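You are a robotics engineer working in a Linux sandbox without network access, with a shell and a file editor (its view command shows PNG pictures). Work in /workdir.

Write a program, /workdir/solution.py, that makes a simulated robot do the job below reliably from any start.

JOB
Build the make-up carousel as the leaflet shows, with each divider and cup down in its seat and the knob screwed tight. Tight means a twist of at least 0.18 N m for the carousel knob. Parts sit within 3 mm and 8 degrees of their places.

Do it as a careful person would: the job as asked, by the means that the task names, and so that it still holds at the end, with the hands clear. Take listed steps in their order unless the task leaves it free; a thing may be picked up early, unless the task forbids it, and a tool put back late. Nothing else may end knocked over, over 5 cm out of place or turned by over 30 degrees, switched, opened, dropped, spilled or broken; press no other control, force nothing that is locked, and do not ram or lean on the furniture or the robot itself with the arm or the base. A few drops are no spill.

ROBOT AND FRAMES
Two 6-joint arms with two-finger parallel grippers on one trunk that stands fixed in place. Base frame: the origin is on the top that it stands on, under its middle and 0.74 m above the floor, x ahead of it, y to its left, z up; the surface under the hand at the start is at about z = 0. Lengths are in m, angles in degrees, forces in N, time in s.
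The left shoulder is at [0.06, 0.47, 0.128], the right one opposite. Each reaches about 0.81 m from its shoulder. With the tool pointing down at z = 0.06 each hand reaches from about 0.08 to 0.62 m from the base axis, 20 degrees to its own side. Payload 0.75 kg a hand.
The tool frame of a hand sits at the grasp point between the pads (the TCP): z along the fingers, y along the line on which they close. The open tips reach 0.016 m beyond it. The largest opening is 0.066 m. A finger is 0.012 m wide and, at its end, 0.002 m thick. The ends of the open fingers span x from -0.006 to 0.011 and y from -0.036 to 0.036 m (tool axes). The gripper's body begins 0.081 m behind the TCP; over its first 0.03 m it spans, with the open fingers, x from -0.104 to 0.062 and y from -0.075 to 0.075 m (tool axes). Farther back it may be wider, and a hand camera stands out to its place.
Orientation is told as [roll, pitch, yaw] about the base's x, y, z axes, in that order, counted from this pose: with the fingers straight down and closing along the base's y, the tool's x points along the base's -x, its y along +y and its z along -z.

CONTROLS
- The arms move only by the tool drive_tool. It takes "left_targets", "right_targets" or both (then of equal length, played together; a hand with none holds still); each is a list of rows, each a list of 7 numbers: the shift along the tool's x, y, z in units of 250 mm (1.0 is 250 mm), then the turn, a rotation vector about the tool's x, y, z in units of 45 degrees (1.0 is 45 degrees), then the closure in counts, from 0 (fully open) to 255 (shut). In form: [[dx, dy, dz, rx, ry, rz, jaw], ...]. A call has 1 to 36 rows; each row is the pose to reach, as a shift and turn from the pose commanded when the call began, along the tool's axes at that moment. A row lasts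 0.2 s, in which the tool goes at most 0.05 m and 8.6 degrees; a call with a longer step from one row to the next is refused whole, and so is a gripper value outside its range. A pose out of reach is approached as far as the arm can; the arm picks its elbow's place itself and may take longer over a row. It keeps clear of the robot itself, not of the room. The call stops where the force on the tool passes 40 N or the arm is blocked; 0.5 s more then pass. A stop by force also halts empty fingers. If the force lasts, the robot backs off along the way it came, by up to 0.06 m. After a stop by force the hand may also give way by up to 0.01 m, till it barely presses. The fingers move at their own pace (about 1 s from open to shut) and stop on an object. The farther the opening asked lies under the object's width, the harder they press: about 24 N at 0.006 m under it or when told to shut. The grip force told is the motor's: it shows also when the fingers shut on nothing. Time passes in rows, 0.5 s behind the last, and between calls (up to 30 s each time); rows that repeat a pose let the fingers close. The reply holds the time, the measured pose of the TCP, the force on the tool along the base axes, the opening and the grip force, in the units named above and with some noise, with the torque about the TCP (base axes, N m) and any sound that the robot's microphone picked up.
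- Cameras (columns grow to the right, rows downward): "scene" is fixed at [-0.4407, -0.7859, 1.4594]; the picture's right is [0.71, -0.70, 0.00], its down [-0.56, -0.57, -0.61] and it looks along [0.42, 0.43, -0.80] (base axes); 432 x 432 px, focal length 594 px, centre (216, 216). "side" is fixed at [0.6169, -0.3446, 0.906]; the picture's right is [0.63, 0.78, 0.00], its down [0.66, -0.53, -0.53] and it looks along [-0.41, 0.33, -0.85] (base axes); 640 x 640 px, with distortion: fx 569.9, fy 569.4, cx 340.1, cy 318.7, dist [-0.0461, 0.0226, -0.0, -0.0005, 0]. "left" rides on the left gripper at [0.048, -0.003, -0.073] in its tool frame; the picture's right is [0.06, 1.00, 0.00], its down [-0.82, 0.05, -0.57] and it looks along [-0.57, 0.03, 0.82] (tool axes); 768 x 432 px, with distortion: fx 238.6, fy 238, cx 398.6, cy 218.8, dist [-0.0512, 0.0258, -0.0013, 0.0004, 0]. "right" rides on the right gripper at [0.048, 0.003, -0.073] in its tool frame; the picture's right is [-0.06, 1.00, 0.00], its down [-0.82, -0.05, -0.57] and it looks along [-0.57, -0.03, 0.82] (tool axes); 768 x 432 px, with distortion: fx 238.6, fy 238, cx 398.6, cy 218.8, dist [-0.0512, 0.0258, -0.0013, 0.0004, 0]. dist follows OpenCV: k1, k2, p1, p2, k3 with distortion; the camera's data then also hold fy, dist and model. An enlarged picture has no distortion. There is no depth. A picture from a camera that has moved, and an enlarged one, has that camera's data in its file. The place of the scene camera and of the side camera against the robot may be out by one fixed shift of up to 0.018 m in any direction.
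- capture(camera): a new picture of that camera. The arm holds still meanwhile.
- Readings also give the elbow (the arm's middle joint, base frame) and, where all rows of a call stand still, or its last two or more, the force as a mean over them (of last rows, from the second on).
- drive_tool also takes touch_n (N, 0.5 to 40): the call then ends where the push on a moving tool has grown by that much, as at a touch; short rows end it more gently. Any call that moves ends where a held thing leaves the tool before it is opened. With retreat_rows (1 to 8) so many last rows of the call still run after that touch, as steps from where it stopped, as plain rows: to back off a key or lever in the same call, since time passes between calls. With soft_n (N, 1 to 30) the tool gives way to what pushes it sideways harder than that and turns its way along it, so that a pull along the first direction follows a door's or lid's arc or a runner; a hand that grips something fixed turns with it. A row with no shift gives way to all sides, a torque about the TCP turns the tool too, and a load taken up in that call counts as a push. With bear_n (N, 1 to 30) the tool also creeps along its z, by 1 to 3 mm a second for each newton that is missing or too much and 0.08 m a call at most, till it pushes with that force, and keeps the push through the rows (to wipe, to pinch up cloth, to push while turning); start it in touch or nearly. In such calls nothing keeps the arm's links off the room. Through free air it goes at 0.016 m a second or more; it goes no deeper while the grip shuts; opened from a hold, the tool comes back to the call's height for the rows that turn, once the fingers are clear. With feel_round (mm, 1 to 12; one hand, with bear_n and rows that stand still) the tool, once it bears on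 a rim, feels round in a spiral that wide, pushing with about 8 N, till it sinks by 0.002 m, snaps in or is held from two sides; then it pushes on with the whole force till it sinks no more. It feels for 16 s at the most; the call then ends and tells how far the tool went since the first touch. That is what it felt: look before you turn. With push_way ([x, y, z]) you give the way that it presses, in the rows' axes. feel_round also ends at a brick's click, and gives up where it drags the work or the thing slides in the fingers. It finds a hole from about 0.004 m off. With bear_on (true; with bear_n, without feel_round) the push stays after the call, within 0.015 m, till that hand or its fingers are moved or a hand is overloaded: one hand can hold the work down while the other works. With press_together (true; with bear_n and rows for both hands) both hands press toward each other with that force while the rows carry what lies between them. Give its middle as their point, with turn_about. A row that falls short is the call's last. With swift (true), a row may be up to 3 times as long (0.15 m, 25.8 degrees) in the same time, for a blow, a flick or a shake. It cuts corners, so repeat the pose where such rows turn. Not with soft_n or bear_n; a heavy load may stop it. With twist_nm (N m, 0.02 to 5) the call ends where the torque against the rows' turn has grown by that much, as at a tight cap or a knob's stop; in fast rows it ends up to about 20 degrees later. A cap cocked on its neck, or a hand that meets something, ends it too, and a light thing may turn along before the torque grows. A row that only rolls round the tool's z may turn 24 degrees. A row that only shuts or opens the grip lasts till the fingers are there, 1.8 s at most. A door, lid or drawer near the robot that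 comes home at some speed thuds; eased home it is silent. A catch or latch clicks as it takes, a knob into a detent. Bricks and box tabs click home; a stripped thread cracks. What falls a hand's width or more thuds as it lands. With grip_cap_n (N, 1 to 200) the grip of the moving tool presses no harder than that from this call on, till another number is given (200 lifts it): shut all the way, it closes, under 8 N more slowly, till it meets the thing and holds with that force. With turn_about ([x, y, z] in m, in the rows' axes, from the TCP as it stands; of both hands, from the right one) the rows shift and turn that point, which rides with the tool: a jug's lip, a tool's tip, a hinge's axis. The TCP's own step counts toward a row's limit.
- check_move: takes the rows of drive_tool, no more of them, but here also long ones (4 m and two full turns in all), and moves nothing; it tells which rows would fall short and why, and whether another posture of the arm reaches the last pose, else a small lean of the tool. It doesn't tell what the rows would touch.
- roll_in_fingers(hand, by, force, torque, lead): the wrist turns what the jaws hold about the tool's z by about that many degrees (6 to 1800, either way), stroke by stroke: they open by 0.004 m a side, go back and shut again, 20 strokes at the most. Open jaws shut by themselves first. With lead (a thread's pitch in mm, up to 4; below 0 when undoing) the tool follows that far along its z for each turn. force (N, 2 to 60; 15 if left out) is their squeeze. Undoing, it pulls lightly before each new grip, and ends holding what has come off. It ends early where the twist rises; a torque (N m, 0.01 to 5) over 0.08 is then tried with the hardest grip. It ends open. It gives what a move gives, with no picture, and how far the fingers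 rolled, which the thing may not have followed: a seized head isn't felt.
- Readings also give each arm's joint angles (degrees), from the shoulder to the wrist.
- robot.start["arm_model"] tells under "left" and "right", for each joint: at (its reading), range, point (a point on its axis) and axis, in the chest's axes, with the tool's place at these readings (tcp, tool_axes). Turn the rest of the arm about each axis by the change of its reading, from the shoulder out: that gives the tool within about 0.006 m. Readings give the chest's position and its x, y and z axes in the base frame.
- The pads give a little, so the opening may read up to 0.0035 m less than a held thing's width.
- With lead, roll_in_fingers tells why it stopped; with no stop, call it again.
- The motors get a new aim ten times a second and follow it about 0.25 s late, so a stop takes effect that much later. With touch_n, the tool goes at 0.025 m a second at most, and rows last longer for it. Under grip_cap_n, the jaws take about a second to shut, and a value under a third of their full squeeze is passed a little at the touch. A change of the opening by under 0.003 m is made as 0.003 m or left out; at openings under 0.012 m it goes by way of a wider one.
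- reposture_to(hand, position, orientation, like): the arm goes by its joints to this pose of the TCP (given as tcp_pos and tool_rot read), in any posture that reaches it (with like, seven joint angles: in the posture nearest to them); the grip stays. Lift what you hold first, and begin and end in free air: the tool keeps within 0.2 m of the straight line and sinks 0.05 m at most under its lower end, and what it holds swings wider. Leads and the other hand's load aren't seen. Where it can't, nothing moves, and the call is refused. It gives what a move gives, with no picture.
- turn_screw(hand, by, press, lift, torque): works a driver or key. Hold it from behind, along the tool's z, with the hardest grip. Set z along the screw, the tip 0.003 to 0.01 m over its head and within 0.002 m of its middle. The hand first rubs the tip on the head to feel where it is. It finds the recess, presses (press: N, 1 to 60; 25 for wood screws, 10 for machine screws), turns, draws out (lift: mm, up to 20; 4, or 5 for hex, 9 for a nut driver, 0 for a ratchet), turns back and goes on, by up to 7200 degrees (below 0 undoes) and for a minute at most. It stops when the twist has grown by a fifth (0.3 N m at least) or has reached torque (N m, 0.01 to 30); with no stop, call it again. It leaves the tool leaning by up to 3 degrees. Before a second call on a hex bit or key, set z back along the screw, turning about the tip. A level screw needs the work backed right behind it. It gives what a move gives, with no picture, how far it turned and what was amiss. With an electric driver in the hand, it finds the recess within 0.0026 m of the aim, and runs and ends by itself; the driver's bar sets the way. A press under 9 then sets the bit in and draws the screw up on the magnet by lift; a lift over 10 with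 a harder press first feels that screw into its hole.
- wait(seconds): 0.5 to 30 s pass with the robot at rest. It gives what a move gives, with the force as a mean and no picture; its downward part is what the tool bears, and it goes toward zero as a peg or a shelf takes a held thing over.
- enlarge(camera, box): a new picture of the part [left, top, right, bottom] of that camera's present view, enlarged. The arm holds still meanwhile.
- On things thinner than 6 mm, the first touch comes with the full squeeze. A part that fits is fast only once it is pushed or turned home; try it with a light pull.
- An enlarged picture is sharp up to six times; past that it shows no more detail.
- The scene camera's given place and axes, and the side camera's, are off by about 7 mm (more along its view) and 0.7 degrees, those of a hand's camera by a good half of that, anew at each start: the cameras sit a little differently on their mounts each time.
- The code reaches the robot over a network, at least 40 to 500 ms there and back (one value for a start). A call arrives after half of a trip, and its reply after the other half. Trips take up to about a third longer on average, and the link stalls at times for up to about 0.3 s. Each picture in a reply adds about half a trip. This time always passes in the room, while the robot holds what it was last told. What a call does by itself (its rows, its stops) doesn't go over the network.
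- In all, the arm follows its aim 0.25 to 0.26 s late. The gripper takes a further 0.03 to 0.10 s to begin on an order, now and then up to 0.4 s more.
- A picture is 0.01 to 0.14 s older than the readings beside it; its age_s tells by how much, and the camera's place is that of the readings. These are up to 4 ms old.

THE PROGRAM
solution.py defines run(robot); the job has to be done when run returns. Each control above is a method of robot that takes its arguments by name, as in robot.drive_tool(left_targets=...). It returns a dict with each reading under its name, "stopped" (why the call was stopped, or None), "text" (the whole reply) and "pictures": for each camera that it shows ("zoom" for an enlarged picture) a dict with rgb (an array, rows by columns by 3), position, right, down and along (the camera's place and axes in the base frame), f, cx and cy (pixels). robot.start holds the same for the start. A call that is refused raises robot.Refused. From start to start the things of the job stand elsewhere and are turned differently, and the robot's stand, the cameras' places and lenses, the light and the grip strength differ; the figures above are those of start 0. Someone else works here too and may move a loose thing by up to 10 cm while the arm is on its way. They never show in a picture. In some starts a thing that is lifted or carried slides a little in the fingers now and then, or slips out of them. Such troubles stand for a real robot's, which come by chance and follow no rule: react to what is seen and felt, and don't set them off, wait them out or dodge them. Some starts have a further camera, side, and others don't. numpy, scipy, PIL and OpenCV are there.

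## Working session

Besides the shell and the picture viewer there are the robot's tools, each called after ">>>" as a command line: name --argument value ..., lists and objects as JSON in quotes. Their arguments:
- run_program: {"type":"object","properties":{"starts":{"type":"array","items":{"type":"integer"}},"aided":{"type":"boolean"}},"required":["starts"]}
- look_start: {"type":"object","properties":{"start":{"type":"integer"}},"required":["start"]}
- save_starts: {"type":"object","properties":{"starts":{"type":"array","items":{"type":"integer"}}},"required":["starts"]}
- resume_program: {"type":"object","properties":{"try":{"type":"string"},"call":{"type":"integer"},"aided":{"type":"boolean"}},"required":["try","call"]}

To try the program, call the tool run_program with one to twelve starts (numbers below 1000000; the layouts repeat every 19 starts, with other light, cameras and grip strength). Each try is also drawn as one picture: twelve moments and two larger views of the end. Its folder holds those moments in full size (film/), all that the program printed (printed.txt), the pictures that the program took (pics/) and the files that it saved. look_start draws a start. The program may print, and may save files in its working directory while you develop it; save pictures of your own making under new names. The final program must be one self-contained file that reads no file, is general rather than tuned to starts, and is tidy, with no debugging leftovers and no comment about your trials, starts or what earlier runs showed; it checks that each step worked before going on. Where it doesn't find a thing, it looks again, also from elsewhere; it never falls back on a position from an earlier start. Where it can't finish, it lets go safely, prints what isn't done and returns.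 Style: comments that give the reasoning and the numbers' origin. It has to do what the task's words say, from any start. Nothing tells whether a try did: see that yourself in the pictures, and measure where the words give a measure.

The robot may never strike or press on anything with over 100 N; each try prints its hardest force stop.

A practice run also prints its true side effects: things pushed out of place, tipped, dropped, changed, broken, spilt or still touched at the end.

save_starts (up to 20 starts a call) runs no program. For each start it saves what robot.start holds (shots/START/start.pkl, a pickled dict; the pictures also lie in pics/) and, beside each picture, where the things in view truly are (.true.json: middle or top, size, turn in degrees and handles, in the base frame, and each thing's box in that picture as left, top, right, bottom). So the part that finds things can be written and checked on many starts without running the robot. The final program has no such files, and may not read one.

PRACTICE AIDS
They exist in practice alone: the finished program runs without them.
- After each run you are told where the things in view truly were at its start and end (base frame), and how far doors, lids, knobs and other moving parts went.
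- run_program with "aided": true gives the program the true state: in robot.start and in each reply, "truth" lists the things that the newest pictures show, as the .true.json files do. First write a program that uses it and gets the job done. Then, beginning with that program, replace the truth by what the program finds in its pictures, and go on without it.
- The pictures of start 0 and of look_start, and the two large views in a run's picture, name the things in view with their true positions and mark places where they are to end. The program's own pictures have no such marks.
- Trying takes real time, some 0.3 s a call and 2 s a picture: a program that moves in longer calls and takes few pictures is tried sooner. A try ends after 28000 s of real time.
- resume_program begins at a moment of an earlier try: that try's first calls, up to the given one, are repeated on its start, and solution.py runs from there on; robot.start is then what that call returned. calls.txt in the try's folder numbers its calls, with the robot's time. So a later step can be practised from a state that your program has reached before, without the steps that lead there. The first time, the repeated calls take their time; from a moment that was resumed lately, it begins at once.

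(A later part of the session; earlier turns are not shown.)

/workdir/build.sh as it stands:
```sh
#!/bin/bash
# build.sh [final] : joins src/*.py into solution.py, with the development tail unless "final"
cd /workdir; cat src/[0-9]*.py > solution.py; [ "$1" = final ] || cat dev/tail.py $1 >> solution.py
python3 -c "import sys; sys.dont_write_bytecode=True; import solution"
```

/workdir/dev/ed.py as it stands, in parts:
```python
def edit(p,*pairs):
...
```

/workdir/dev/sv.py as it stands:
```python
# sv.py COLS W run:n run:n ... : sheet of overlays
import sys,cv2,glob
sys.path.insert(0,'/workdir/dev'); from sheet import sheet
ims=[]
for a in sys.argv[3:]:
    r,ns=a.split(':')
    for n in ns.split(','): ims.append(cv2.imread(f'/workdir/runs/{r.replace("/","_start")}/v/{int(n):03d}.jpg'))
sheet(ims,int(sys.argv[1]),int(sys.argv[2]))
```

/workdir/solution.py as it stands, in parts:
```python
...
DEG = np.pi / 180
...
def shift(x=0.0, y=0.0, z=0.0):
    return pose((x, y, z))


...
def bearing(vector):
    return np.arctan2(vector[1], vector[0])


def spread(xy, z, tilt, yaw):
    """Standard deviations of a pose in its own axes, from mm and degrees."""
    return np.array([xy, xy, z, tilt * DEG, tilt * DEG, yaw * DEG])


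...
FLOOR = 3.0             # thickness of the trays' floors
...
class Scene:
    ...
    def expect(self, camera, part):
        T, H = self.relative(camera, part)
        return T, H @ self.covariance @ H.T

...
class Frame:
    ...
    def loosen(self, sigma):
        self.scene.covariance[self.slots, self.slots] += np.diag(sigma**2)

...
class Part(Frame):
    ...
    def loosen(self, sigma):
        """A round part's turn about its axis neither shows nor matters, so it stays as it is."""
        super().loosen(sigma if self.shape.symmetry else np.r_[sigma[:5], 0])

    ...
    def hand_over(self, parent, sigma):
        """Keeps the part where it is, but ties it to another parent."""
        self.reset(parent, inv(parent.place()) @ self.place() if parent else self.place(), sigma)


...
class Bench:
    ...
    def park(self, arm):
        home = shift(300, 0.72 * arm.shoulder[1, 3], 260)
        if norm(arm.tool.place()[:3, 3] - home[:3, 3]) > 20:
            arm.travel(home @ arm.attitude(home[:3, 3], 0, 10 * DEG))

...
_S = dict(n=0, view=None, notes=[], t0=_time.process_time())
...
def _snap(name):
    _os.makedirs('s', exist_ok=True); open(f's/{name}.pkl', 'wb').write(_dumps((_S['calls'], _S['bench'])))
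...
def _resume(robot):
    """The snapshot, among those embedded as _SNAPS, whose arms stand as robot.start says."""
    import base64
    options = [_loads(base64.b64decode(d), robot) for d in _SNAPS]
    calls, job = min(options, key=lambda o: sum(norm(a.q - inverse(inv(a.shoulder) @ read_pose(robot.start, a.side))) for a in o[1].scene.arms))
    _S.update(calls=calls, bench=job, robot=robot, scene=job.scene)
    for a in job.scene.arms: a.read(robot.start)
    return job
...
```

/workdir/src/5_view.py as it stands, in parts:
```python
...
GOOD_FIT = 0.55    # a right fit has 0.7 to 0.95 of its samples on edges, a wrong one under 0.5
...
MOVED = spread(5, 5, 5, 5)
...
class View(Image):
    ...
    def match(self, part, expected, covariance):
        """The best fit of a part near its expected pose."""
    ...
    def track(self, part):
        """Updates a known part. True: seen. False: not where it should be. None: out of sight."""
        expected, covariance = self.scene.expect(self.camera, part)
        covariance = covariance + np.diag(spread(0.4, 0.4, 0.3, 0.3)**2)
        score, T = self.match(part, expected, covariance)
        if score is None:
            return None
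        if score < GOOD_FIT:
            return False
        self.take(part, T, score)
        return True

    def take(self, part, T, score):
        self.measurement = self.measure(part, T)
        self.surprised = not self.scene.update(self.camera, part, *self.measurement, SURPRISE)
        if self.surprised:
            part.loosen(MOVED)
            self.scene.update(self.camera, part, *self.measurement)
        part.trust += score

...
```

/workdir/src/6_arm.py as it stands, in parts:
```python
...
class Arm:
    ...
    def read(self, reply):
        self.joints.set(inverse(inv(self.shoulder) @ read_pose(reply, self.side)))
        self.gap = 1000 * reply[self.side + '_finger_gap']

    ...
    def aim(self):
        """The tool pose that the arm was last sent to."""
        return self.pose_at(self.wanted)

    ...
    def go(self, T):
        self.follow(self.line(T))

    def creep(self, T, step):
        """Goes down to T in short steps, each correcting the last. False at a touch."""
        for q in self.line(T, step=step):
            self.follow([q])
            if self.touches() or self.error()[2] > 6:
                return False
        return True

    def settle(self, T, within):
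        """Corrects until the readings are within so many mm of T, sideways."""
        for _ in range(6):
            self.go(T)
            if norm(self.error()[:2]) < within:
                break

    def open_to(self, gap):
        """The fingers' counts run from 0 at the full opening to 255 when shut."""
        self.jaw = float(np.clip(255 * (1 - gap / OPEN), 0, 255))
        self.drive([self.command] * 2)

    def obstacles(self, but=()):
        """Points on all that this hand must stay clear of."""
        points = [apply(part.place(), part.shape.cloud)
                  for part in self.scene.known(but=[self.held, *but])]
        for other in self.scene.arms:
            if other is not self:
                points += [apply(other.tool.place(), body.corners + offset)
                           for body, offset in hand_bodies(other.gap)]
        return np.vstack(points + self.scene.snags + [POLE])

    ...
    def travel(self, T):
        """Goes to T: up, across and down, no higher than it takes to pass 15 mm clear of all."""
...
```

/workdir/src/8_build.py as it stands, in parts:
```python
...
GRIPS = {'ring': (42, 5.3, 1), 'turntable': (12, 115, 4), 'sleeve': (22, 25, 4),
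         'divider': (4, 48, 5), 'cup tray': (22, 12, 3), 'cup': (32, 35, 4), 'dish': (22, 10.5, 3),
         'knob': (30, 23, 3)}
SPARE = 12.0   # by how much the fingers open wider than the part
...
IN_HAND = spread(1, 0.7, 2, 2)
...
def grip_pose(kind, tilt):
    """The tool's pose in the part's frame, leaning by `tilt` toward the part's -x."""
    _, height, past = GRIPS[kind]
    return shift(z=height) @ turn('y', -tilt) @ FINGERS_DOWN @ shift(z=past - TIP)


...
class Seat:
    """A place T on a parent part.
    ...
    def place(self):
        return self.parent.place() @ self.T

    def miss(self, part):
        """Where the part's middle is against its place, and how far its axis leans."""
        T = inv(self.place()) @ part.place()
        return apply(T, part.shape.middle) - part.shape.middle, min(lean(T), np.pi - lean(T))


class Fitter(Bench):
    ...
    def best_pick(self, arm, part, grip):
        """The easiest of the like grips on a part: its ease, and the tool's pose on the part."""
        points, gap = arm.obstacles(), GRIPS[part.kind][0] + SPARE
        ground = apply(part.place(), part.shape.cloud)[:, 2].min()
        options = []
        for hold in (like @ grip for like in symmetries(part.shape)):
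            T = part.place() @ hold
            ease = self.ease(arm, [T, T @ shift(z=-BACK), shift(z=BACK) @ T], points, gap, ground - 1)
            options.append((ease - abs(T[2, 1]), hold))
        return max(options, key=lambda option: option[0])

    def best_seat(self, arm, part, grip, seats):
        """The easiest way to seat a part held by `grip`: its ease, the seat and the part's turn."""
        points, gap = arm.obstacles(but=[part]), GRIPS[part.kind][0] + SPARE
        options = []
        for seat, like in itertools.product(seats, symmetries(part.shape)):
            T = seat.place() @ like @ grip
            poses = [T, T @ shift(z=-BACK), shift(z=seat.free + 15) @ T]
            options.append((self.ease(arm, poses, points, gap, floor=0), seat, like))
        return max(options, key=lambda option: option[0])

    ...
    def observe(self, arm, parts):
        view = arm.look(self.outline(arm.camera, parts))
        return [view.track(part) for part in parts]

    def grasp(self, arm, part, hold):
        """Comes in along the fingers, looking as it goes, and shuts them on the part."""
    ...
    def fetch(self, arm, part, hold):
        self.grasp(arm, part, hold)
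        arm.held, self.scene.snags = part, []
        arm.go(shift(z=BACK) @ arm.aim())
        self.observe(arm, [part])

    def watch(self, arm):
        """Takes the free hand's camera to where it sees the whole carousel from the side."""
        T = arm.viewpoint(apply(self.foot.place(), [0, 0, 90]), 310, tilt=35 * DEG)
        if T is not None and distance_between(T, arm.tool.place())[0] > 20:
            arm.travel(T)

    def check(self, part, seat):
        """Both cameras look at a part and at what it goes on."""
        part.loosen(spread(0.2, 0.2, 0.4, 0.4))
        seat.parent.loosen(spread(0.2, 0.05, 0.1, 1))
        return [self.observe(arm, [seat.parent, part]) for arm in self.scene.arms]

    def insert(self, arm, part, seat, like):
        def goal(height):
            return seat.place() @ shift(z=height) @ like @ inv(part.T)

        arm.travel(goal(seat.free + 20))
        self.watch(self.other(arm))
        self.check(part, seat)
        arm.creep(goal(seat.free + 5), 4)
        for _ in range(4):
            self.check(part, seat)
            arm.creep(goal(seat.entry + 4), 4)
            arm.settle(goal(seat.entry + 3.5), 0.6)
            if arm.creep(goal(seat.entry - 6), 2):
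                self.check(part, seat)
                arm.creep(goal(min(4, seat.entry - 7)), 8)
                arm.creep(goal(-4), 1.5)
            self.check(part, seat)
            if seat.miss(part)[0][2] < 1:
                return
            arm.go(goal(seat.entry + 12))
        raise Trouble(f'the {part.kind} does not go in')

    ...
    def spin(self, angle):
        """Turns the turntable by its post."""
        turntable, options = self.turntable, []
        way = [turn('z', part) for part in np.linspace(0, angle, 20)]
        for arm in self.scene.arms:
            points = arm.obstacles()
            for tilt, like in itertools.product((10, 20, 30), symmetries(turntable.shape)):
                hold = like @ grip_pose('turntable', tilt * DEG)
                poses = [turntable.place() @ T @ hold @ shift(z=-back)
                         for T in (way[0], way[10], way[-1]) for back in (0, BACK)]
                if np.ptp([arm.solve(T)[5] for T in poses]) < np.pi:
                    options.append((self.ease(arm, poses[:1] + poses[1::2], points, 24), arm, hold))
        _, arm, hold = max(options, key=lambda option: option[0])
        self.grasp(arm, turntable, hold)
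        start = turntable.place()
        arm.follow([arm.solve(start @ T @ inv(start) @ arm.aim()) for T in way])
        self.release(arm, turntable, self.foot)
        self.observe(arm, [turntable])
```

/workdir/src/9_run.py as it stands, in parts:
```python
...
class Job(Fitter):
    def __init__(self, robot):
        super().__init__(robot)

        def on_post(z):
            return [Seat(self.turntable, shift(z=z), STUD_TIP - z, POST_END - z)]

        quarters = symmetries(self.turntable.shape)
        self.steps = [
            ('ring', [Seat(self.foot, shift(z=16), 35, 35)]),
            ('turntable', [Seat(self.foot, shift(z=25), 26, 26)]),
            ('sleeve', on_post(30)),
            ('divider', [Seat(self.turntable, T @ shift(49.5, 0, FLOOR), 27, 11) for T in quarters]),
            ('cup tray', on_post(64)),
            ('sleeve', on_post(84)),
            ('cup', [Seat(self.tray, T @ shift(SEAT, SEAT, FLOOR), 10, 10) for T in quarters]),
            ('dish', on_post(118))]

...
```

View /workdir/runs/020_start21/film.png

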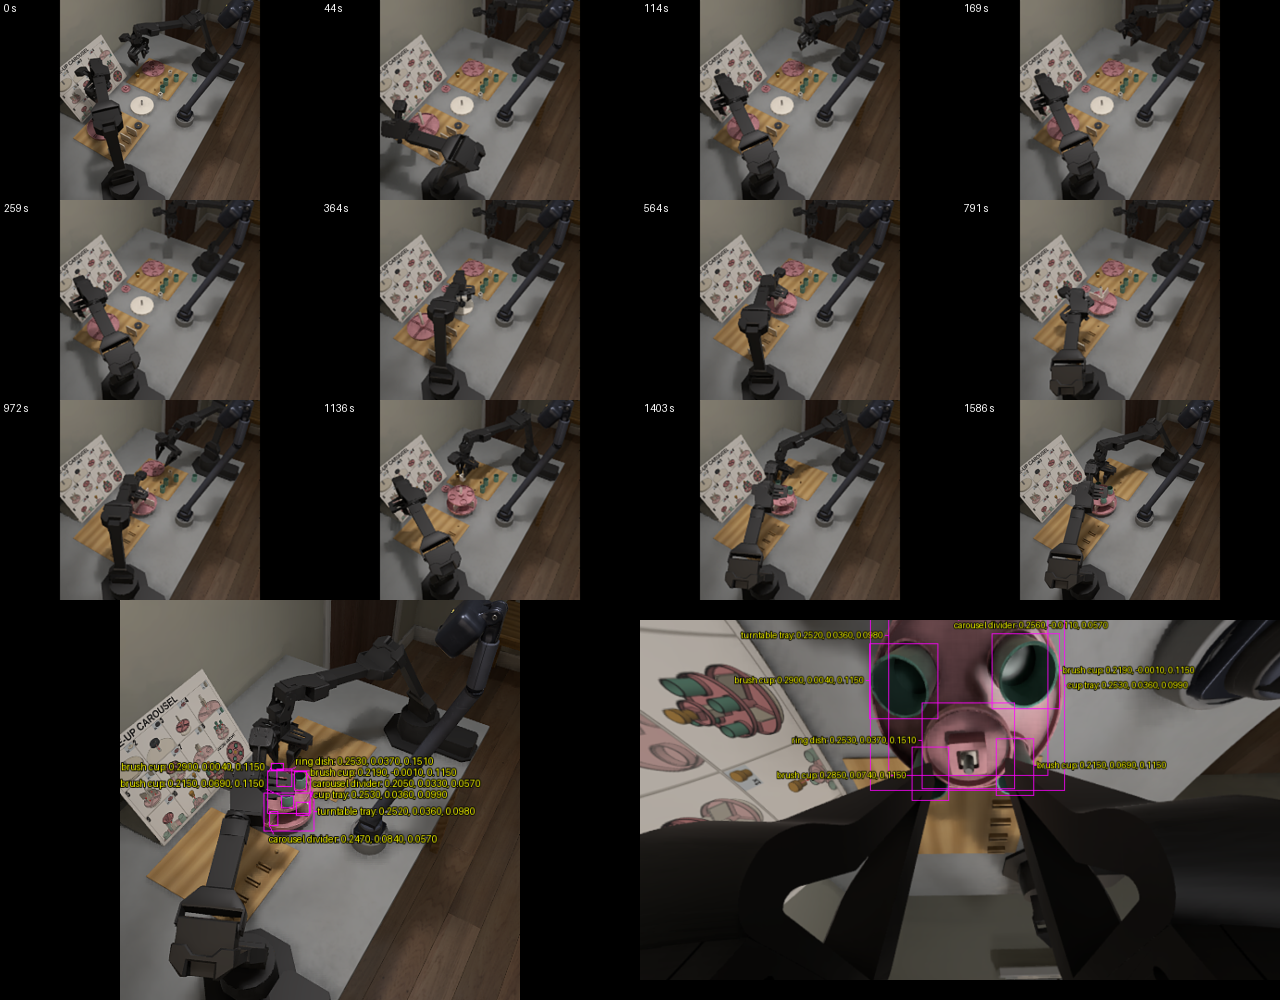

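```bash
cd /workdir; awk '/== fetch ring/,0' runs/020_start20/dev.log | grep -E "move|CHECK|==|jaw|match|view|SURP" | cut -c1-150 | head -30; echo; awk '/== insert ring/,0' runs/020_start23/dev.log | grep -E "move|CHECK|==|jaw" | sed 's/left n=1 //; s/gap.*miss/miss/' | cut -c1-150 | head -42
```

```text
== fetch ring left [258. 191.  10.] tilt 20 q [-48.  23. 105. -15.  54. 125.]
   jaw 72 left 54.0 -> 54.0 grip 0.0
   move 75 left n=86 at [270.7 192.4  68.5] err [ 0.29 -1.83 -0.79] F [-0.2, 0.5, 2.6] gap 54.0 
-- view 28 left f=1050 call 76 cpu 27
   match ring 0.88 n=167 d [ 1.22 -0.06  0.47  1.59 -6.79  0.07] sd [0.72 0.74 1.03 0.82 1.02 0.43]
   SURPRISE ring
   move 77 left n=1 at [269.4 194.2  60.8] err [-0.63  0.01 -0.73] F [-1.6, 1.5, 0.3] gap 54.0 
   move 78 left n=1 at [269.3 193.6  52.5] err [-0.22 -0.51 -1.16] F [-4.6, 4.9, -0.9] gap 54.0 
   move 79 left n=1 at [269.9 194.2  46.5] err [0.82 0.25 0.59] F [-4.3, 3.3, 0.2] gap 54.0 
-- view 29 left f=983 call 80 cpu 28
   match ring 0.89 n=168 d [ 0.05 -0.23  0.09  0.03 -0.15 -0.  ] sd [0.67 0.5  0.9  0.52 0.51 0.43]
   move 81 left n=1 at [268.5 193.5  43.8] err [ 0.37 -0.15  0.48] F [1.1, -1.4, 2.4] gap 54.0 
   move 82 left n=1 at [268.4 193.1  41.1] err [ 1.17 -0.42  0.34] F [0.4, 0.1, 2.4] gap 54.0 
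   move 83 left n=1 at [266.  193.6  38.3] err [-0.33  0.33  0.15] F [1.5, -0.4, 2.6] gap 54.0 
   move 84 left n=1 at [266.  193.2  35.7] err [0.54 0.14 0.12] F [0.6, -0.7, 3.6] gap 54.0 
   move 85 left n=1 at [263.6 192.8  32.2] err [-0.93  0.01 -0.82] F [-0.7, 1.1, 2.7] gap 54.0 
   move 86 left n=1 at [264.1 192.3  30.3] err [ 0.45 -0.27 -0.06] F [0.4, 0.4, 2.7] gap 54.0 
   move 87 left n=1 at [262.8 191.9  27.9] err [ 0.08 -0.4   0.12] F [1.4, -1.3, 2.9] gap 54.0 
   move 88 left n=1 at [261.4 192.1  25.7] err [-0.36  0.01  0.49] F [0.6, 0.1, 3.1] gap 54.0 
-- view 30 left f=914 call 89 cpu 28
   match ring 0.87 n=166 d [ 0.27  0.3  -0.03  0.01 -0.05 -0.  ] sd [0.57 0.46 0.61 0.42 0.42 0.43]
   move 90 left n=1 at [260.6 193.   23.9] err [-1.    0.96 -1.38] F [0.5, 0.6, 2.5] gap 54.0 
   move 91 left n=1 at [260.5 193.1  23.9] err [-1.1   1.06 -1.38] F [-2.9, 3.3, 0.2] gap 54.0 
   move 92 left n=1 at [260.3 193.2  23.9] err [-1.29  1.17 -1.35] F [-3.4, 4.6, 0.9] gap 54.0 
   move 93 left n=1 at [260.6 192.6  24.7] err [-0.97  0.58 -0.54] F [-5.0, 4.3, 0.3] gap 54.0 
   move 94 left n=1 at [260.5 192.4  24.7] err [-1.06  0.38 -0.54] F [-4.0, 5.3, 0.6] gap 54.0 
   move 95 left n=1 at [261.6 191.8  25.5] err [ 0.04 -0.22  0.23] F [-4.1, 4.0, 0.3] gap 54.0 
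   jaw 96 left 0.0 -> 39.7 grip 30.5
   move 97 left n=4 at [261.6 193.3  69.9] err [-0.04  1.25 -0.34] F [0.1, -0.6, 0.0] gap 0.0 
    _snap(f"m{_S['calls']}"); _log('== mount', kind, 'call', _S['calls']); return o(self, kind, *a)

== insert ring in hand [ 0.21 -0.32 -1.64  0.11 -0.12 -0.02]
   move 92 left n=19 at [352.   26.3  91.1] err [1.2  0.47 2.98] F [0.8, -1.5, 2.6] miss [ 1.21  0.37 57.99 -0.21  0.02 -0.04]
   move 93 right n=16 at [ 279.7 -105.   267.3] err [-1.94 -0.   -1.39] F [-3.5, -5.5, -2.4] gap 65.9 
   CHECK [[True, True], [True, True]] miss [ 1.49 -0.21 56.13  0.01 -0.04 -0.12]
   move 96 at [352.2  25.1  85.6] err [ 1.55 -0.51  1.39] F [0.6, -0.3, 3.5] miss [ 1.38 -1.13 52.29 -0.15 -0.06 -0.06]
   move 97 at [350.8  25.4  81.2] err [ 0.1  -0.39  0.6 ] F [1.8, -1.6, 3.7] miss [-0.02 -0.8  47.87 -0.15 -0.06 -0.06]
   move 98 at [350.8  25.3  77.3] err [ 0.06 -0.67  0.31] F [0.8, -1.0, 3.1] miss [-0.01 -0.89 43.96 -0.15 -0.06 -0.06]
   move 99 at [350.5  25.8  73.2] err [-0.29 -0.37 -0.11] F [1.0, -1.4, 2.3] miss [-0.29 -0.34 39.88  0.07 -0.04 -0.03]
   CHECK [[True, True], [True, True]] miss [ 0.5  -0.41 39.62  0.04 -0.03 -0.1 ]
   move 102 at [350.4  26.5  71.6] err [-0.52  0.32 -0.71] F [1.3, -1.9, 2.1] miss [-0.52  0.37 38.29  0.11  0.03 -0.02]
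   move 103 at [350.4  26.6  71.3] err [-0.51  0.42 -0.51] F [1.3, -1.1, 2.6] miss [-0.51  0.47 37.98  0.11  0.03 -0.02]
   move 104 at [350.1  26.7  70. ] err [-0.79  0.53 -1.84] F [-2.5, 3.6, 1.2] miss [-0.82  0.6  36.65  0.16  0.16 -0.05]
   move 105 at [350.1  26.6  69.9] err [-0.79  0.43 -1.94] F [-1.8, 2.7, 0.6] miss [-0.83  0.5  36.55  0.16  0.16 -0.05]
   move 106 at [349.8  26.9  69.8] err [-1.09  0.73 -2.06] F [-4.6, 5.8, -0.2] miss [-1.13  0.83 36.42  0.24  0.2  -0.05]
   move 107 at [350.8  27.3  70. ] err [-0.12  1.09 -1.85] F [-1.9, 2.2, 1.8] miss [-0.07  1.21 36.63  0.37 -0.05 -0.07]
   move 108 at [351.   27.   70.1] err [ 0.07  0.89 -1.75] F [-1.9, 3.4, 0.3] miss [ 0.11  1.   36.73  0.37 -0.04  0.03]
   move 109 at [350.9  26.8  70.2] err [0.07 0.69 0.27] F [-1.8, 3.6, 1.3] miss [ 0.12  0.78 36.86  0.28 -0.09  0.03]
   move 110 at [351.1  24.   70.9] err [ 0.25 -2.14  2.9 ] F [-0.9, 0.5, 2.1] miss [ 0.22 -2.3  37.65 -0.52 -0.07  0.11]
   move 111 at [350.9  23.9  69.7] err [ 0.06 -2.22  3.54] F [-1.0, -0.8, 2.1] miss [ 0.04 -2.44 36.4  -0.68 -0.17 -0.08]
   move 112 at [350.8  24.4  66.8] err [-0.11 -1.73  2.59] F [-0.3, 1.1, 4.6] miss [-0.14 -1.89 33.53 -0.51 -0.08 -0.08]
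   move 113 at [351.3  24.6  63.5] err [ 0.4  -1.55  1.13] F [0.4, -1.3, 3.2] miss [ 0.37 -1.65 30.16 -0.29 -0.07 -0.05]
   CHECK [[True, False], [True, False]] miss [ 0.95 -1.69 29.67 -0.29 -0.15 -0.11]
   move 116 at [350.5  25.4  58.6] err [-0.39 -0.84  2.55] F [-0.6, -0.1, 6.0] miss [-0.43 -0.9  25.28 -0.31 -0.1  -0.05]
   move 117 at [350.7  25.5  49.8] err [-0.25 -0.75 -0.06] F [-0.6, 0.3, 2.9] miss [-0.36 -0.69 16.4   0.08  0.22  0.22]
   move 118 at [350.8  25.3  44.1] err [-0.14 -0.94  0.44] F [0.1, -0.8, 4.2] miss [-0.25 -0.89 10.67  0.09  0.22  0.12]
   move 119 at [350.7  25.5  38.6] err [-0.24 -0.72  1.22] F [1.5, -1.9, 3.2] miss [-0.26 -0.75  5.23 -0.13 -0.01  0.05]
   move 120 at [350.8  25.7  36. ] err [-0.12 -0.51 -0.04] F [1.6, -2.6, 2.4] miss [-0.11 -0.57  2.65 -0.22 -0.06 -0.05]
   move 121 at [350.8  25.7  35.2] err [-0.11 -0.51  0.47] F [-1.5, 1.1, 3.9] miss [-0.13 -0.55  1.82 -0.13 -0.02 -0.05]
   move 122 at [350.6  25.7  34.4] err [-0.31 -0.51  1.02] F [1.3, -0.9, 4.3] miss [-0.31 -0.57  1.04 -0.22 -0.06 -0.05]
   move 123 at [350.8  25.4  34.3] err [-0.15 -0.82  2.28] F [-3.1, 4.4, 9.1] miss [-0.11 -0.9   0.97 -0.27 -0.19 -0.02]
   CHECK [[True, True], [True, True]] miss [ 0.4  -0.26  1.36  2.13  1.1   0.01]
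   move 126 left n=4 at [350.3  30.4  69.8] err [-0.49  3.87 -9.83] F [0.2, 0.0, -5.6] miss [-0.48  4.24 37.07  1.21  0.38  0.1 ]
   CHECK [[True, True], [True, True]] miss [ 0.13  3.25 37.68  2.98  1.3  -0.02]
   move 129 at [351.2  28.3  74.2] err [ 0.6   1.39 -2.68] F [5.7, -8.5, -1.5] miss [ 0.58  0.78 42.01  1.67  0.6  -0.01]
   move 130 at [351.7  28.5  72.2] err [ 1.15  1.05 -1.81] F [6.7, -7.7, -2.6] miss [ 1.12  0.73 40.03  0.89  0.38 -0.07]
   move 131 at [351.5  27.7  70.4] err [ 1.04 -0.3  -0.7 ] F [5.2, -8.2, -0.2] miss [ 1.01 -0.35 38.3  -0.03 -0.01 -0.2 ]
   move 132 at [351.2  28.6  69.7] err [ 0.71  0.56 -0.91] F [5.8, -8.2, -1.8] miss [ 0.73  0.56 37.58  0.03  0.07  0.28]
   move 133 at [351.1  28.8  69.6] err [ 0.61  0.76 -1.01] F [5.2, -7.3, -1.6] miss [ 0.64  0.76 37.48  0.03  0.08  0.38]
   move 134 at [350.9  28.8  69.7] err [ 0.41  0.76 -0.91] F [4.5, -6.9, -3.4] miss [ 0.45  0.78 37.58  0.09 -0.02  0.02]
   move 135 at [350.8  28.7  69.9] err [ 0.31  0.66 -0.71] F [1.3, -2.6, -3.2] miss [ 0.33  0.68 37.78  0.09 -0.02  0.02]
   move 136 at [350.6  28.7  70.1] err [ 0.2   0.66 -0.51] F [1.6, -3.0, -3.4] miss [ 0.23  0.68 37.98  0.09 -0.02  0.02]
   move 137 at [350.7  28.5  70.4] err [ 0.2   0.47 -0.21] F [1.9, -2.5, -3.7] miss [ 0.22  0.48 38.28  0.09 -0.03 -0.08]
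```

```bash
cd /workdir; awk '/move 137/,0' runs/020_start23/dev.log | grep -E "move|CHECK|==|jaw|match foot" | sed 's/left n=1 //; s/gap.*miss/miss/; s/at \[.*\] err/err/' | cut -c1-130 | awk 'NR<14 || /CHECK|foot/' | head -36; rm -f pics/o.png; python3 dev/sv.py 2 640 020/20:28,30 020/23:42,43
```

```text
   move 137 err [ 0.2   0.47 -0.21] F [1.9, -2.5, -3.7] miss [ 0.22  0.48 38.28  0.09 -0.03 -0.08]
   move 138 err [ 0.29 -0.02  2.13] F [0.3, 0.8, 0.1] miss [ 0.31 -0.06 38.74 -0.09 -0.12 -0.08]
   move 139 err [-0.09 -1.81  4.2 ] F [2.5, -2.1, 3.1] miss [-0.07 -1.94 38.95 -0.45 -0.29 -0.08]
   move 140 err [-0.07 -1.52  3.25] F [-1.2, 1.6, 2.3] miss [-0.06 -1.6  36.08 -0.27 -0.2  -0.08]
   move 141 err [-0.06 -1.23  2.24] F [1.3, -0.5, 4.4] miss [-0.03 -1.3  33.17 -0.23 -0.29 -0.14]
   move 142 err [-0.23 -0.07  2.31] F [-0.8, 1.2, 5.5] miss [-0.24 -0.14 31.33 -0.25 -0.01 -0.14]
   match foot 0.79 n=82 d [ 0.04  0.61 -0.02  0.05 -0.01 -0.  ] sd [0.5  0.5  0.46 0.34 0.34 0.56]
   match foot 0.77 n=171 d [-0.1   0.27  0.04 -0.01  0.02  0.  ] sd [0.45 0.47 0.46 0.33 0.32 0.53]
   CHECK [[True, True], [True, True]] miss [ 0.31 -0.56 30.94  0.46  0.43 -0.09]
   move 145 err [-0.33 -0.09  0.83] F [0.7, 0.4, 3.0] miss [-0.59 -0.29 23.62  0.5   0.55 -0.05]
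   move 146 err [-0.08  0.28  0.25] F [0.6, -0.2, 3.1] miss [-0.21  0.13 16.78  0.25  0.36  0.38]
   move 147 err [-0.22 -0.36 -0.13] F [0.0, 1.0, 3.0] miss [-0.33 -0.34 10.11  0.38  0.33  0.31]
   move 148 err [-0.42 -0.44 -0.24] F [-0.5, 0.1, 2.8] miss [-0.46 -0.35  3.74  0.31  0.04 -0.2 ]
   match foot 0.82 n=112 d [-0.08  0.03  0.13 -0.03  0.    0.  ] sd [0.5  0.5  0.46 0.34 0.34 0.56]
   match foot 0.79 n=180 d [ 0.06  0.04  0.04 -0.01 -0.01 -0.  ] sd [0.45 0.46 0.45 0.32 0.32 0.53]
   CHECK [[True, True], [True, True]] miss [ 0.3  -0.64  2.48 -0.06  0.09 -0.12]
   match foot 0.75 n=82 d [-0.16  0.38 -0.35 -0.04 -0.01  0.  ] sd [0.5  0.51 0.46 0.34 0.33 0.56]
   match foot 0.76 n=152 d [-0.03  0.37  0.09  0.01 -0.01 -0.  ] sd [0.45 0.46 0.45 0.33 0.32 0.53]
   CHECK [[True, True], [True, True]] miss [-0.5   1.48 39.83  0.72  0.05 -0.17]
   match foot 0.83 n=95 d [-0.18  0.21  0.09  0.09  0.07  0.  ] sd [0.48 0.48 0.44 0.34 0.33 0.56]
   match foot 0.80 n=171 d [ 0.07  0.07  0.01 -0.03 -0.03 -0.  ] sd [0.44 0.46 0.45 0.32 0.32 0.53]
   CHECK [[True, True], [True, True]] miss [ 0.17 -0.43 28.34  0.25  0.1  -0.18]
   match foot 0.81 n=112 d [ 0.09 -0.06  0.3   0.02 -0.04 -0.  ] sd [0.49 0.5  0.45 0.34 0.33 0.56]
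   match foot 0.78 n=179 d [-0.02  0.06 -0.03 -0.03  0.   -0.  ] sd [0.45 0.46 0.44 0.32 0.32 0.53]
   CHECK [[True, True], [True, True]] miss [ 0.24 -0.58  2.64 -0.19 -0.19 -0.07]
   match foot 0.75 n=76 d [ 0.1   0.03 -0.16 -0.04 -0.01 -0.  ] sd [0.5  0.51 0.46 0.34 0.33 0.56]
   match foot 0.77 n=155 d [-0.03  0.08  0.    0.03  0.    0.  ] sd [0.45 0.46 0.44 0.33 0.32 0.53]
   CHECK [[True, True], [True, True]] miss [ 0.05  0.87 37.55  0.62  0.48 -0.08]
   match foot 0.78 n=80 d [ 0.02  0.08 -0.04  0.06  0.05  0.  ] sd [0.48 0.48 0.44 0.34 0.33 0.56]
   match foot 0.78 n=166 d [ 0.03 -0.05 -0.08 -0.02 -0.02 -0.  ] sd [0.44 0.45 0.44 0.33 0.32 0.53]
   CHECK [[True, True], [True, True]] miss [ 0.6  -0.69 31.64  0.04 -0.07 -0.17]
   match foot 0.80 n=112 d [ 0.04  0.23  0.06  0.   -0.03 -0.  ] sd [0.49 0.5  0.45 0.34 0.33 0.56]
   match foot 0.78 n=180 d [ 0.01 -0.03  0.02 -0.04  0.   -0.  ] sd [0.44 0.45 0.44 0.32 0.32 0.53]
   CHECK [[True, False], [True, False]] miss [ 0.5  -0.88  2.49 -0.27 -0.08 -0.12]
```

View /workdir/pics/o.png

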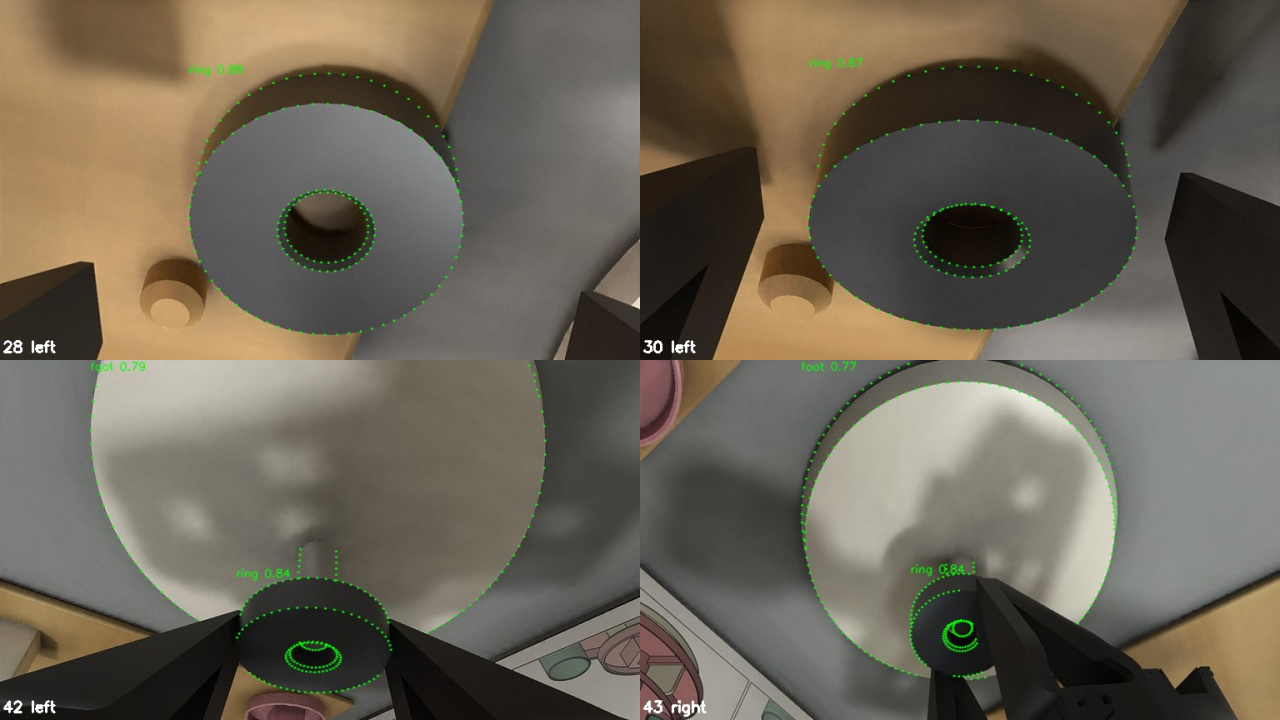

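```bash
cd /workdir; for s in 21 22; do awk '/== insert/{k=$3" "$4; n=0} /CHECK/{if(k!=""){l[n++]=$0}} /== mount|== spin|== built/{if(n){print k, substr(l[n-2],index(l[n-2],"[[")), "|", substr(l[n-1],index(l[n-1],"[[")), n}; n=0}' runs/020_start$s/dev.log | sed 's/True/T/g; s/False/F/g; s/miss//g; s/  */ /g'; done
```

```text
ring in [[T, T], [T, T]] [ 0.36 -0.69 -0.61 -0.2 -0.02 0.04] | [[T, T], [T, T]] [ 0.25 -0.51 -0.2 0.03 0.08 0.04] 5
turntable in [[None, T], [None, T]] [-0.37 -1.4 0.22 0.82 0.21 -0.01] | [[None, T], [None, T]] [-0.33 -1.34 0.23 0.23 -0.07 0.05] 5
sleeve in [[T, T], [T, T]] [ 0.52 -0.63 -0.05 -0.11 -0.2 -0.04] | [[T, T], [T, T]] [ 0.7 -0.25 -0.03 0.16 -0.65 -0.01] 5
divider in [[T, T], [T, T]] [-0.97 0.16 -0.75 -0.09 0. 0.47] | [[T, T], [T, T]] [-1.21 0.1 -0.71 0.26 0. 0.5 ] 5
divider in [[T, T], [T, T]] [-0.86 -0.01 -0.67 0.26 0.03 0.12] | [[T, T], [T, T]] [-0.4 -0.74 -0.77 -2.55 0.39 0.27] 5
divider in [[T, T], [T, T]] [-0.78 -0.15 -0.9 -0.09 -0.29 0.46] | [[T, T], [T, T]] [-0.57 -0.2 -0.81 -0.25 0.72 0.4 ] 5
divider in [[T, T], [T, T]] [-0.96 -0.71 -0.85 -0.01 -0.09 0.72] | [[T, T], [T, T]] [-1.45 -0.06 -0.64 0.33 -0.5 -0. ] 7
cup tray [[T, T], [F, T]] [ 1.71 -1.94 0. -0.04 0.04 0.09] | [[T, T], [T, T]] [ 0.55 -0.59 0.23 0.13 -0.07 0.09] 5
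sleeve in [[T, T], [T, T]] [ 0.48 -1.61 -0.06 -0.12 -0.41 0.02] | [[T, T], [T, T]] [-0.01 -0.6 0.04 -0.25 -0.33 0.06] 7
cup in [[T, T], [T, T]] [ 1.25 0.64 0.01 1.98 -1.67 0.45] | [[T, T], [T, T]] [ 0.32 -0.14 -0.54 0.09 -0.05 0.46] 5
cup in [[F, T], [F, T]] [-1.31 -0.65 -2.47 -0.1 0.22 0.12] | [[T, T], [T, T]] [-0.21 -0. -1. -0.12 0.01 0.12] 5
cup in [[F, T], [F, T]] [-1.36 2.9 -2.49 0.11 0.4 -0.18] | [[T, T], [T, T]] [-0.12 0.23 -0.68 0.26 0.03 -0.18] 5
cup in [[F, T], [F, T]] [ 1.4 -2.38 -1.89 -0.21 -0.54 -0.26] | [[T, T], [T, T]] [ 0.47 -0.01 -0.59 -0.02 0.01 -0.26] 5
dish in [[T, T], [T, T]] [ 0.49 -1.8 0.48 -0.09 -0.73 0.07] | [[T, T], [T, T]] [ 0.13 -0.55 0.06 0.1 -0.24 0.11] 5
ring in [[T, T], [T, T]] [ 0.57 -0.23 -0.03 -0.21 -0.02 -0.2 ] | [[T, T], [T, T]] [ 0.5 -0.13 -0.04 -0.09 -0.03 -0.2 ] 5
turntable in [[None, T], [None, T]] [ 0.55 -0.59 0.24 0.28 0.3 -0.01] | [[None, T], [None, T]] [ 0.47 -0.45 0.3 0.01 0. 0. ] 5
sleeve in [[T, T], [T, T]] [ 0.5 -0.48 -0.02 -0.44 0.02 -0.14] | [[T, T], [T, T]] [ 0.03 0.12 0.05 0.03 -0.36 -3.54] 5
divider in [[T, T], [T, None]] [-0.66 -0.36 -0.88 0.13 0.24 1.12] | [[T, T], [T, T]] [-0.87 -0.01 -0.94 -0.01 0.32 0.37] 5
divider in [[T, T], [T, None]] [ 0.48 -0.87 -0.12 0.02 0.33 1.11] | [[T, T], [T, T]] [ 0.02 0.18 -0.48 0.07 0.26 0.15] 5
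divider in [[T, T], [T, None]] [ 0.52 -0.57 -0.66 0.18 0.05 1.14] | [[T, T], [T, T]] [ 0.35 0.12 -0.72 0.07 -0.02 0.18] 7
divider in [[T, T], [T, None]] [ 0.86 -0.55 0.39 0.45 -0.45 0.78] | [[T, T], [T, T]] [ 1.09 -0.45 0.36 -0.67 -0.32 0.18] 5
cup tray [[T, T], [T, T]] [ 1.28 1.86 -0.47 0.16 -0.55 -0.06] | [[T, T], [T, T]] [ 0.74 0.71 0.26 0.03 -0.19 -0.03] 5
sleeve in [[T, T], [T, T]] [ 1.65 -0.46 -0.24 -0.35 -0.35 -0.06] | [[T, T], [T, T]] [ 0.5 -0.1 0.33 0.01 -0.37 -0.05] 5
cup in [[T, T], [T, T]] [-0.77 -1.15 -1.02 1.04 -1.31 1.61] | [[T, T], [T, T]] [-0.43 -0.21 -0.73 0.08 0. 1.61] 5
cup in [[T, T], [T, T]] [-1.05 0.44 -0.56 1.79 -1.46 -1.95] | [[T, T], [T, T]] [-0.44 -0.24 -0.54 0.17 -0.07 -1.95] 5
cup in [[T, T], [T, T]] [ 1.18 1.43 -1.15 0.45 -0.36 -0.85] | [[T, T], [T, T]] [-0.15 0.08 -0.54 0.12 -0.07 -0.85] 5
cup in [[T, T], [T, T]] [ 2.67 0.62 -1.59 0.37 -0.7 1.36] | [[T, T], [T, T]] [ 0.72 0.07 -0.48 0.17 -0.26 1.36] 5
```

```bash
cd /workdir; python3 - <<'E'
import sys; sys.path.insert(0,'dev'); from ed import edit
edit('src/5_view.py',
(("        expected, covariance = self.scene.expect(self.camera, part)\n        covariance = covariance +","    def take"),'''        expected, covariance = self.scene.expect(self.camera, part)
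        # A wider search, for a part that has slid, meets more false fits and so asks for more.
        for slack, enough in (spread(0.4, 0.4, 0.3, 0.3), GOOD_FIT), (MOVED, GOOD_FIT + 0.07):
            score, T = self.match(part, expected, covariance + np.diag(slack**2))
            if score is None:
                return None
            if score > enough:
                self.take(part, T, score)
                return True
        return False

'''))
edit('src/6_arm.py',
('''    def obstacles(self, but=()):
        """Points on all that this hand must stay clear of."""''','''    def obstacles(self, but=(), other_hand=True):
        """Points on all that this hand must stay clear of."""'''),
("            if other is not self:\n","            if other is not self and other_hand:\n"))
edit('src/8_build.py',
("points, gap = arm.obstacles(), GRIPS","points, gap = arm.obstacles(other_hand=False), GRIPS"),
("points, gap = arm.obstacles(but=[part]), GRIPS","points, gap = arm.obstacles([part], other_hand=False), GRIPS"),
("            points = arm.obstacles()\n            for tilt","            points = arm.obstacles(other_hand=False)\n            for tilt"),
(("        part.loosen(spread(0.2, 0.2, 0.4, 0.4))","    def insert"),'''        supports = [self.turntable, self.tray] if seat.parent is self.tray else [seat.parent]
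        supports[0].loosen(spread(0.4, 0.05, 0.2, 2))  # the foot slides, the turntable spins
        for loose in supports[1:] + [part]:
            loose.loosen(spread(0.2, 0.2, 0.4, 0.7))
        return [self.observe(arm, supports + [part]) for arm in self.scene.arms]

'''),
("if seat.miss(part)[0][2] < 1:","if seat.miss(part)[0][2] < 3.5:"))
edit('src/9_run.py',("shift(49.5, 0, FLOOR)","shift(48.5, 0, FLOOR)"))
E
cat > dev/mk.py <<'E'
# mk.py OUT.py BODY.py RUN/START:CALL ... : an extra dev file with embedded snapshots
import sys,base64
s=open(sys.argv[2]).read()+'\n_SNAPS = [\n'
for a in sys.argv[3:]:
    r,c=a.split(':'); s+=repr(base64.b64encode(open(f'/workdir/runs/{r.replace("/","_start")}/s/m{c}.pkl','rb').read()).decode())+',\n'
open(sys.argv[1],'w').write(s+']\n')
E
cat > dev/x_knob.py <<'E'

def _sync(job, reply):
    for a in job.scene.arms: a.read(reply)
def _run(robot):
    job = _resume(robot); knob = job.kit['knob'][0]; arm = job.right
    seat = Seat(job.turntable, shift(z=134), 12, 12)
    job.park(job.left)
    e, hold = job.best_pick(arm, knob, grip_pose('knob', 0)); print('ease', e)
    job.fetch(arm, knob, hold)
    e, seat, like = job.best_seat(arm, knob, inv(knob.T), [seat]); print('ease', e)
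    _S['ins'] = knob, seat, like
    def goal(height): return seat.place() @ shift(z=height) @ like @ inv(knob.T)
    arm.travel(goal(32)); job.watch(job.left); job.check(knob, seat)
    arm.creep(goal(17), 4); job.check(knob, seat); arm.settle(goal(16), 0.6)
    arm.creep(goal(-2), 1.5); job.check(knob, seat)
    job.seat, job.like = seat, like; _snap(f"m{_S['calls']}")
    for k in range(3):
        r = robot.roll_in_fingers(hand='right', by=360, lead=1.0, torque=0.3); print(r['text'][:900]); _sync(job, r)
        if k == 0: knob.hand_over(job.turntable, IN_HAND); arm.held = None
        knob.loosen(spread(0.5, 2, 1, 0)); job.turntable.loosen(spread(.1, .1, .1, 15)); job.check(knob, seat); print(seat.miss(knob), bearing(job.turntable.place()[:, 0]) / DEG)
E
python3 dev/mk.py dev/x.py dev/x_knob.py 020/21:1019; ./build.sh dev/x.py; ls -la solution.py
```

```text
-rw-r--r-- 1 agent agent 266849 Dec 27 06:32 solution.py
```

>>> resume_program --try "020_start21" --call 1019

```text
start 21: the program ran to its end; ended at 1617 s after 21 calls; force stops 0; side effects: none; picture: runs/021_start21/film.png
truly, at the start (base frame, m): carousel foot middle [0.252, 0.037, 0.026], turned -83.0 degrees; glide ring middle [0.192, 0.165, 0.011], turned -90.0 degrees; turntable tray middle [0.347, 0.265, 0.079], turned -90.0 degrees; carousel divider middle [0.192, 0.375, 0.035], turned 0.0 degrees; carousel divider middle [0.192, 0.325, 0.035], turned 0.0 degrees; carousel divider middle [0.192, 0.275, 0.035], turned 0.0 degrees; carousel divider middle [0.192, 0.225, 0.035], turned 0.0 degrees; carousel sleeve middle [0.194, -0.071, 0.023], turned 76.0 degrees; cup tray middle [0.358, -0.257, 0.016], turned -90.0 degrees; brush cup middle [0.206, -0.117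, 0.029], turned -172.0 degrees; brush cup middle [0.218, -0.177, 0.029], turned 13.0 degrees; brush cup middle [0.18, -0.239, 0.029], turned -90.0 degrees; brush cup middle [0.085, -0.304, 0.023], turned -105.0 degrees; carousel sleeve middle [0.236, -0.264, 0.023], turned -77.0 degrees; ring dish middle [0.408, -0.023, 0.008], turned -5.0 degrees; carousel knob middle [0.406, -0.148, 0.022], turned -32.0 degrees
truly, at the end (base frame, m): carousel foot middle [0.252, 0.036, 0.026], turned -83.0 degrees; glide ring middle [0.252, 0.036, 0.021], turned -100.0 degrees; turntable tray middle [0.252, 0.036, 0.098], turned -86.0 degrees; carousel divider middle [0.247, 0.084, 0.057], turned -86.0 degrees; carousel divider middle [0.3, 0.04, 0.057], turned -176.0 degrees; carousel divider middle [0.205, 0.033, 0.057], turned 5.0 degrees; carousel divider middle [0.256, -0.011, 0.057], turned 94.0 degrees; carousel sleeve middle [0.252, 0.037, 0.072], turned -176.0 degrees; cup tray middle [0.253, 0.036, 0.099], turned 4.0 degrees; brush cup middle [0.29, 0.004, 0.115], turned -137.0 degrees; brush cup middle [0.219, -0.001, 0.115], turned 18.0 degrees; brush cup middle [0.285, 0.074, 0.115], turned -86.0 degrees; brush cup middle [0.215, 0.069, 0.115], turned 20.0 degrees; carousel sleeve middle [0.253, 0.036, 0.126], turned 4.0 degrees; ring dish middle [0.253, 0.037, 0.151], turned 4.0 degrees; carousel knob middle [0.424, -0.203, 0.022], turned 63.0 degrees
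ease 1.491614265423351
```

```bash
cd /workdir; grep -vE "^   move" runs/021_start21/dev.log | head -22 | cut -c1-150; tail -3 runs/021_start21/calls.txt | cut -c1-200; head -3 runs/021_start21/calls.txt | cut -c1-200
```

```text
== fetch knob right [ 411. -151.   22.] tilt 0 q [44. 35. 82. -3. 55. 33.]
   jaw 1021 right 42.0 -> 42.0 grip 0.0
-- view 1 right f=1184 call 1023 cpu 1
   match knob 0.51 n=91 d [ 1.74  0.28 -0.05  0.58 -1.3   0.03] sd [0.62 0.61 1.12 0.69 0.75 0.4 ]
   match knob 0.82 n=106 d [ 4.59  0.57  0.14  1.36 -9.07  0.3 ] sd [5.02 5.02 5.11 5.04 5.05 5.01]
   SURPRISE knob
-- view 2 right f=1034 call 1028 cpu 1
   match knob 0.81 n=97 d [-0.03  0.14 -0.05  0.02 -0.06  0.  ] sd [0.62 0.51 1.02 0.5  0.49 0.4 ]
-- view 3 right f=895 call 1037 cpu 1
   match knob 0.82 n=101 d [ 0.06  0.26  0.4  -0.03 -0.03  0.01] sd [0.49 0.45 0.74 0.42 0.41 0.4 ]
   jaw 1039 right 0.0 -> 28.1 grip 21.4
   STOPPED 1040 stopped in row 6 (right hand): the held thing left the tool; the commanded pose is now the measured one
   NOTE 1040 {'stopped in row 6 (right hand)': 'the held thing left the tool; the commanded pose is now the measured one'}
!! TROUBLE the right arm stopped: stopped in row 6 (right hand): the held thing left the tool; the commanded pose is now the measured one
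Traceback (most recent call last):
  File "solution.py", line 1652, in run
    try: _run(_Rec(robot))
         ~~~~^^^^^^^^^^^^^
  File "solution.py", line 1704, in _run
    job.fetch(arm, knob, hold)
    ~~~~~~~~~^^^^^^^^^^^^^^^^^
  File "solution.py", line 1573, in <lambda>
1038 1613.4 s drive_tool
1039 1614.7 s drive_tool
1040 1617.1 s drive_tool
1 6.5 s drive_tool
2 11.8 s drive_tool
3 12.1 s enlarge
```

```bash
cd /workdir; grep -E "move|jaw" runs/021_start21/dev.log | tail -8 | cut -c1-130; rm -f pics/o.png; python3 dev/sv.py 2 640 021/21:1,3
```

```text
   move 1032 right n=1 at [ 409.2 -150.3   52.5] err [ 0.36  0.78 -0.01] F [0.0, -0.7, 2.4] gap 42.0 
   move 1033 right n=1 at [ 408.6 -150.9   49.9] err [-0.26  0.1   0.14] F [0.1, 1.1, 3.1] gap 42.0 
   move 1034 right n=1 at [ 409.3 -152.6   46.3] err [ 0.39 -1.57 -0.71] F [-1.4, -1.7, 1.6] gap 42.0 
   move 1035 right n=1 at [ 409.2 -152.8   43.2] err [ 0.3  -1.77 -1.05] F [-1.7, -0.4, 2.7] gap 42.0 
   move 1036 right n=1 at [ 409.6 -151.8   42.2] err [ 0.73 -0.73  0.67] F [-1.3, -0.8, 2.1] gap 42.0 
   move 1038 right n=1 at [ 409.1 -151.2   40.7] err [ 0.39  0.03 -1.06] F [2.6, 1.7, 2.7] gap 42.0 
   jaw 1039 right 0.0 -> 28.1 grip 21.4
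   move 1040 right n=4 at [ 407.  -152.3   82.4] err [-1.67 -1.11 -4.29] F [-4.7, -4.3, -1.2] gap 0.0 
```

View /workdir/pics/o.png

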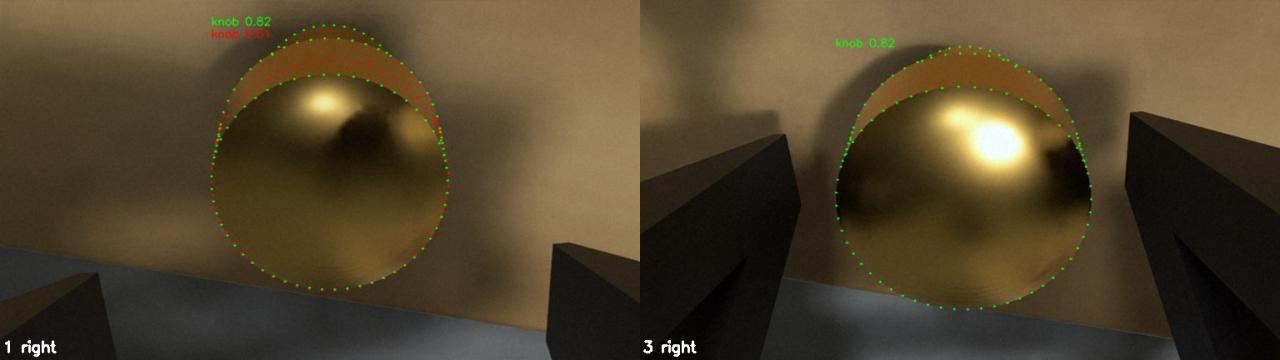

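```bash
cd /workdir; python3 - <<'E'
import sys; sys.path.insert(0,'dev'); from ed import edit
edit('src/8_build.py',("'knob': (30, 23, 3)","'knob': (30, 23, 10)"))
edit('dev/x_knob.py',("    job.fetch(arm, knob, hold)\n","""    job.grasp(arm, knob, hold); job.observe(arm, [knob]); arm.open_to(0); arm.held = knob
    for k in range(3): arm.go(shift(z=3 + 18 * k) @ arm.aim()); job.observe(arm, [knob])
"""))
E
python3 dev/mk.py dev/x.py dev/x_knob.py 020/21:1019; ./build.sh dev/x.py
```

```text
(no output)
```

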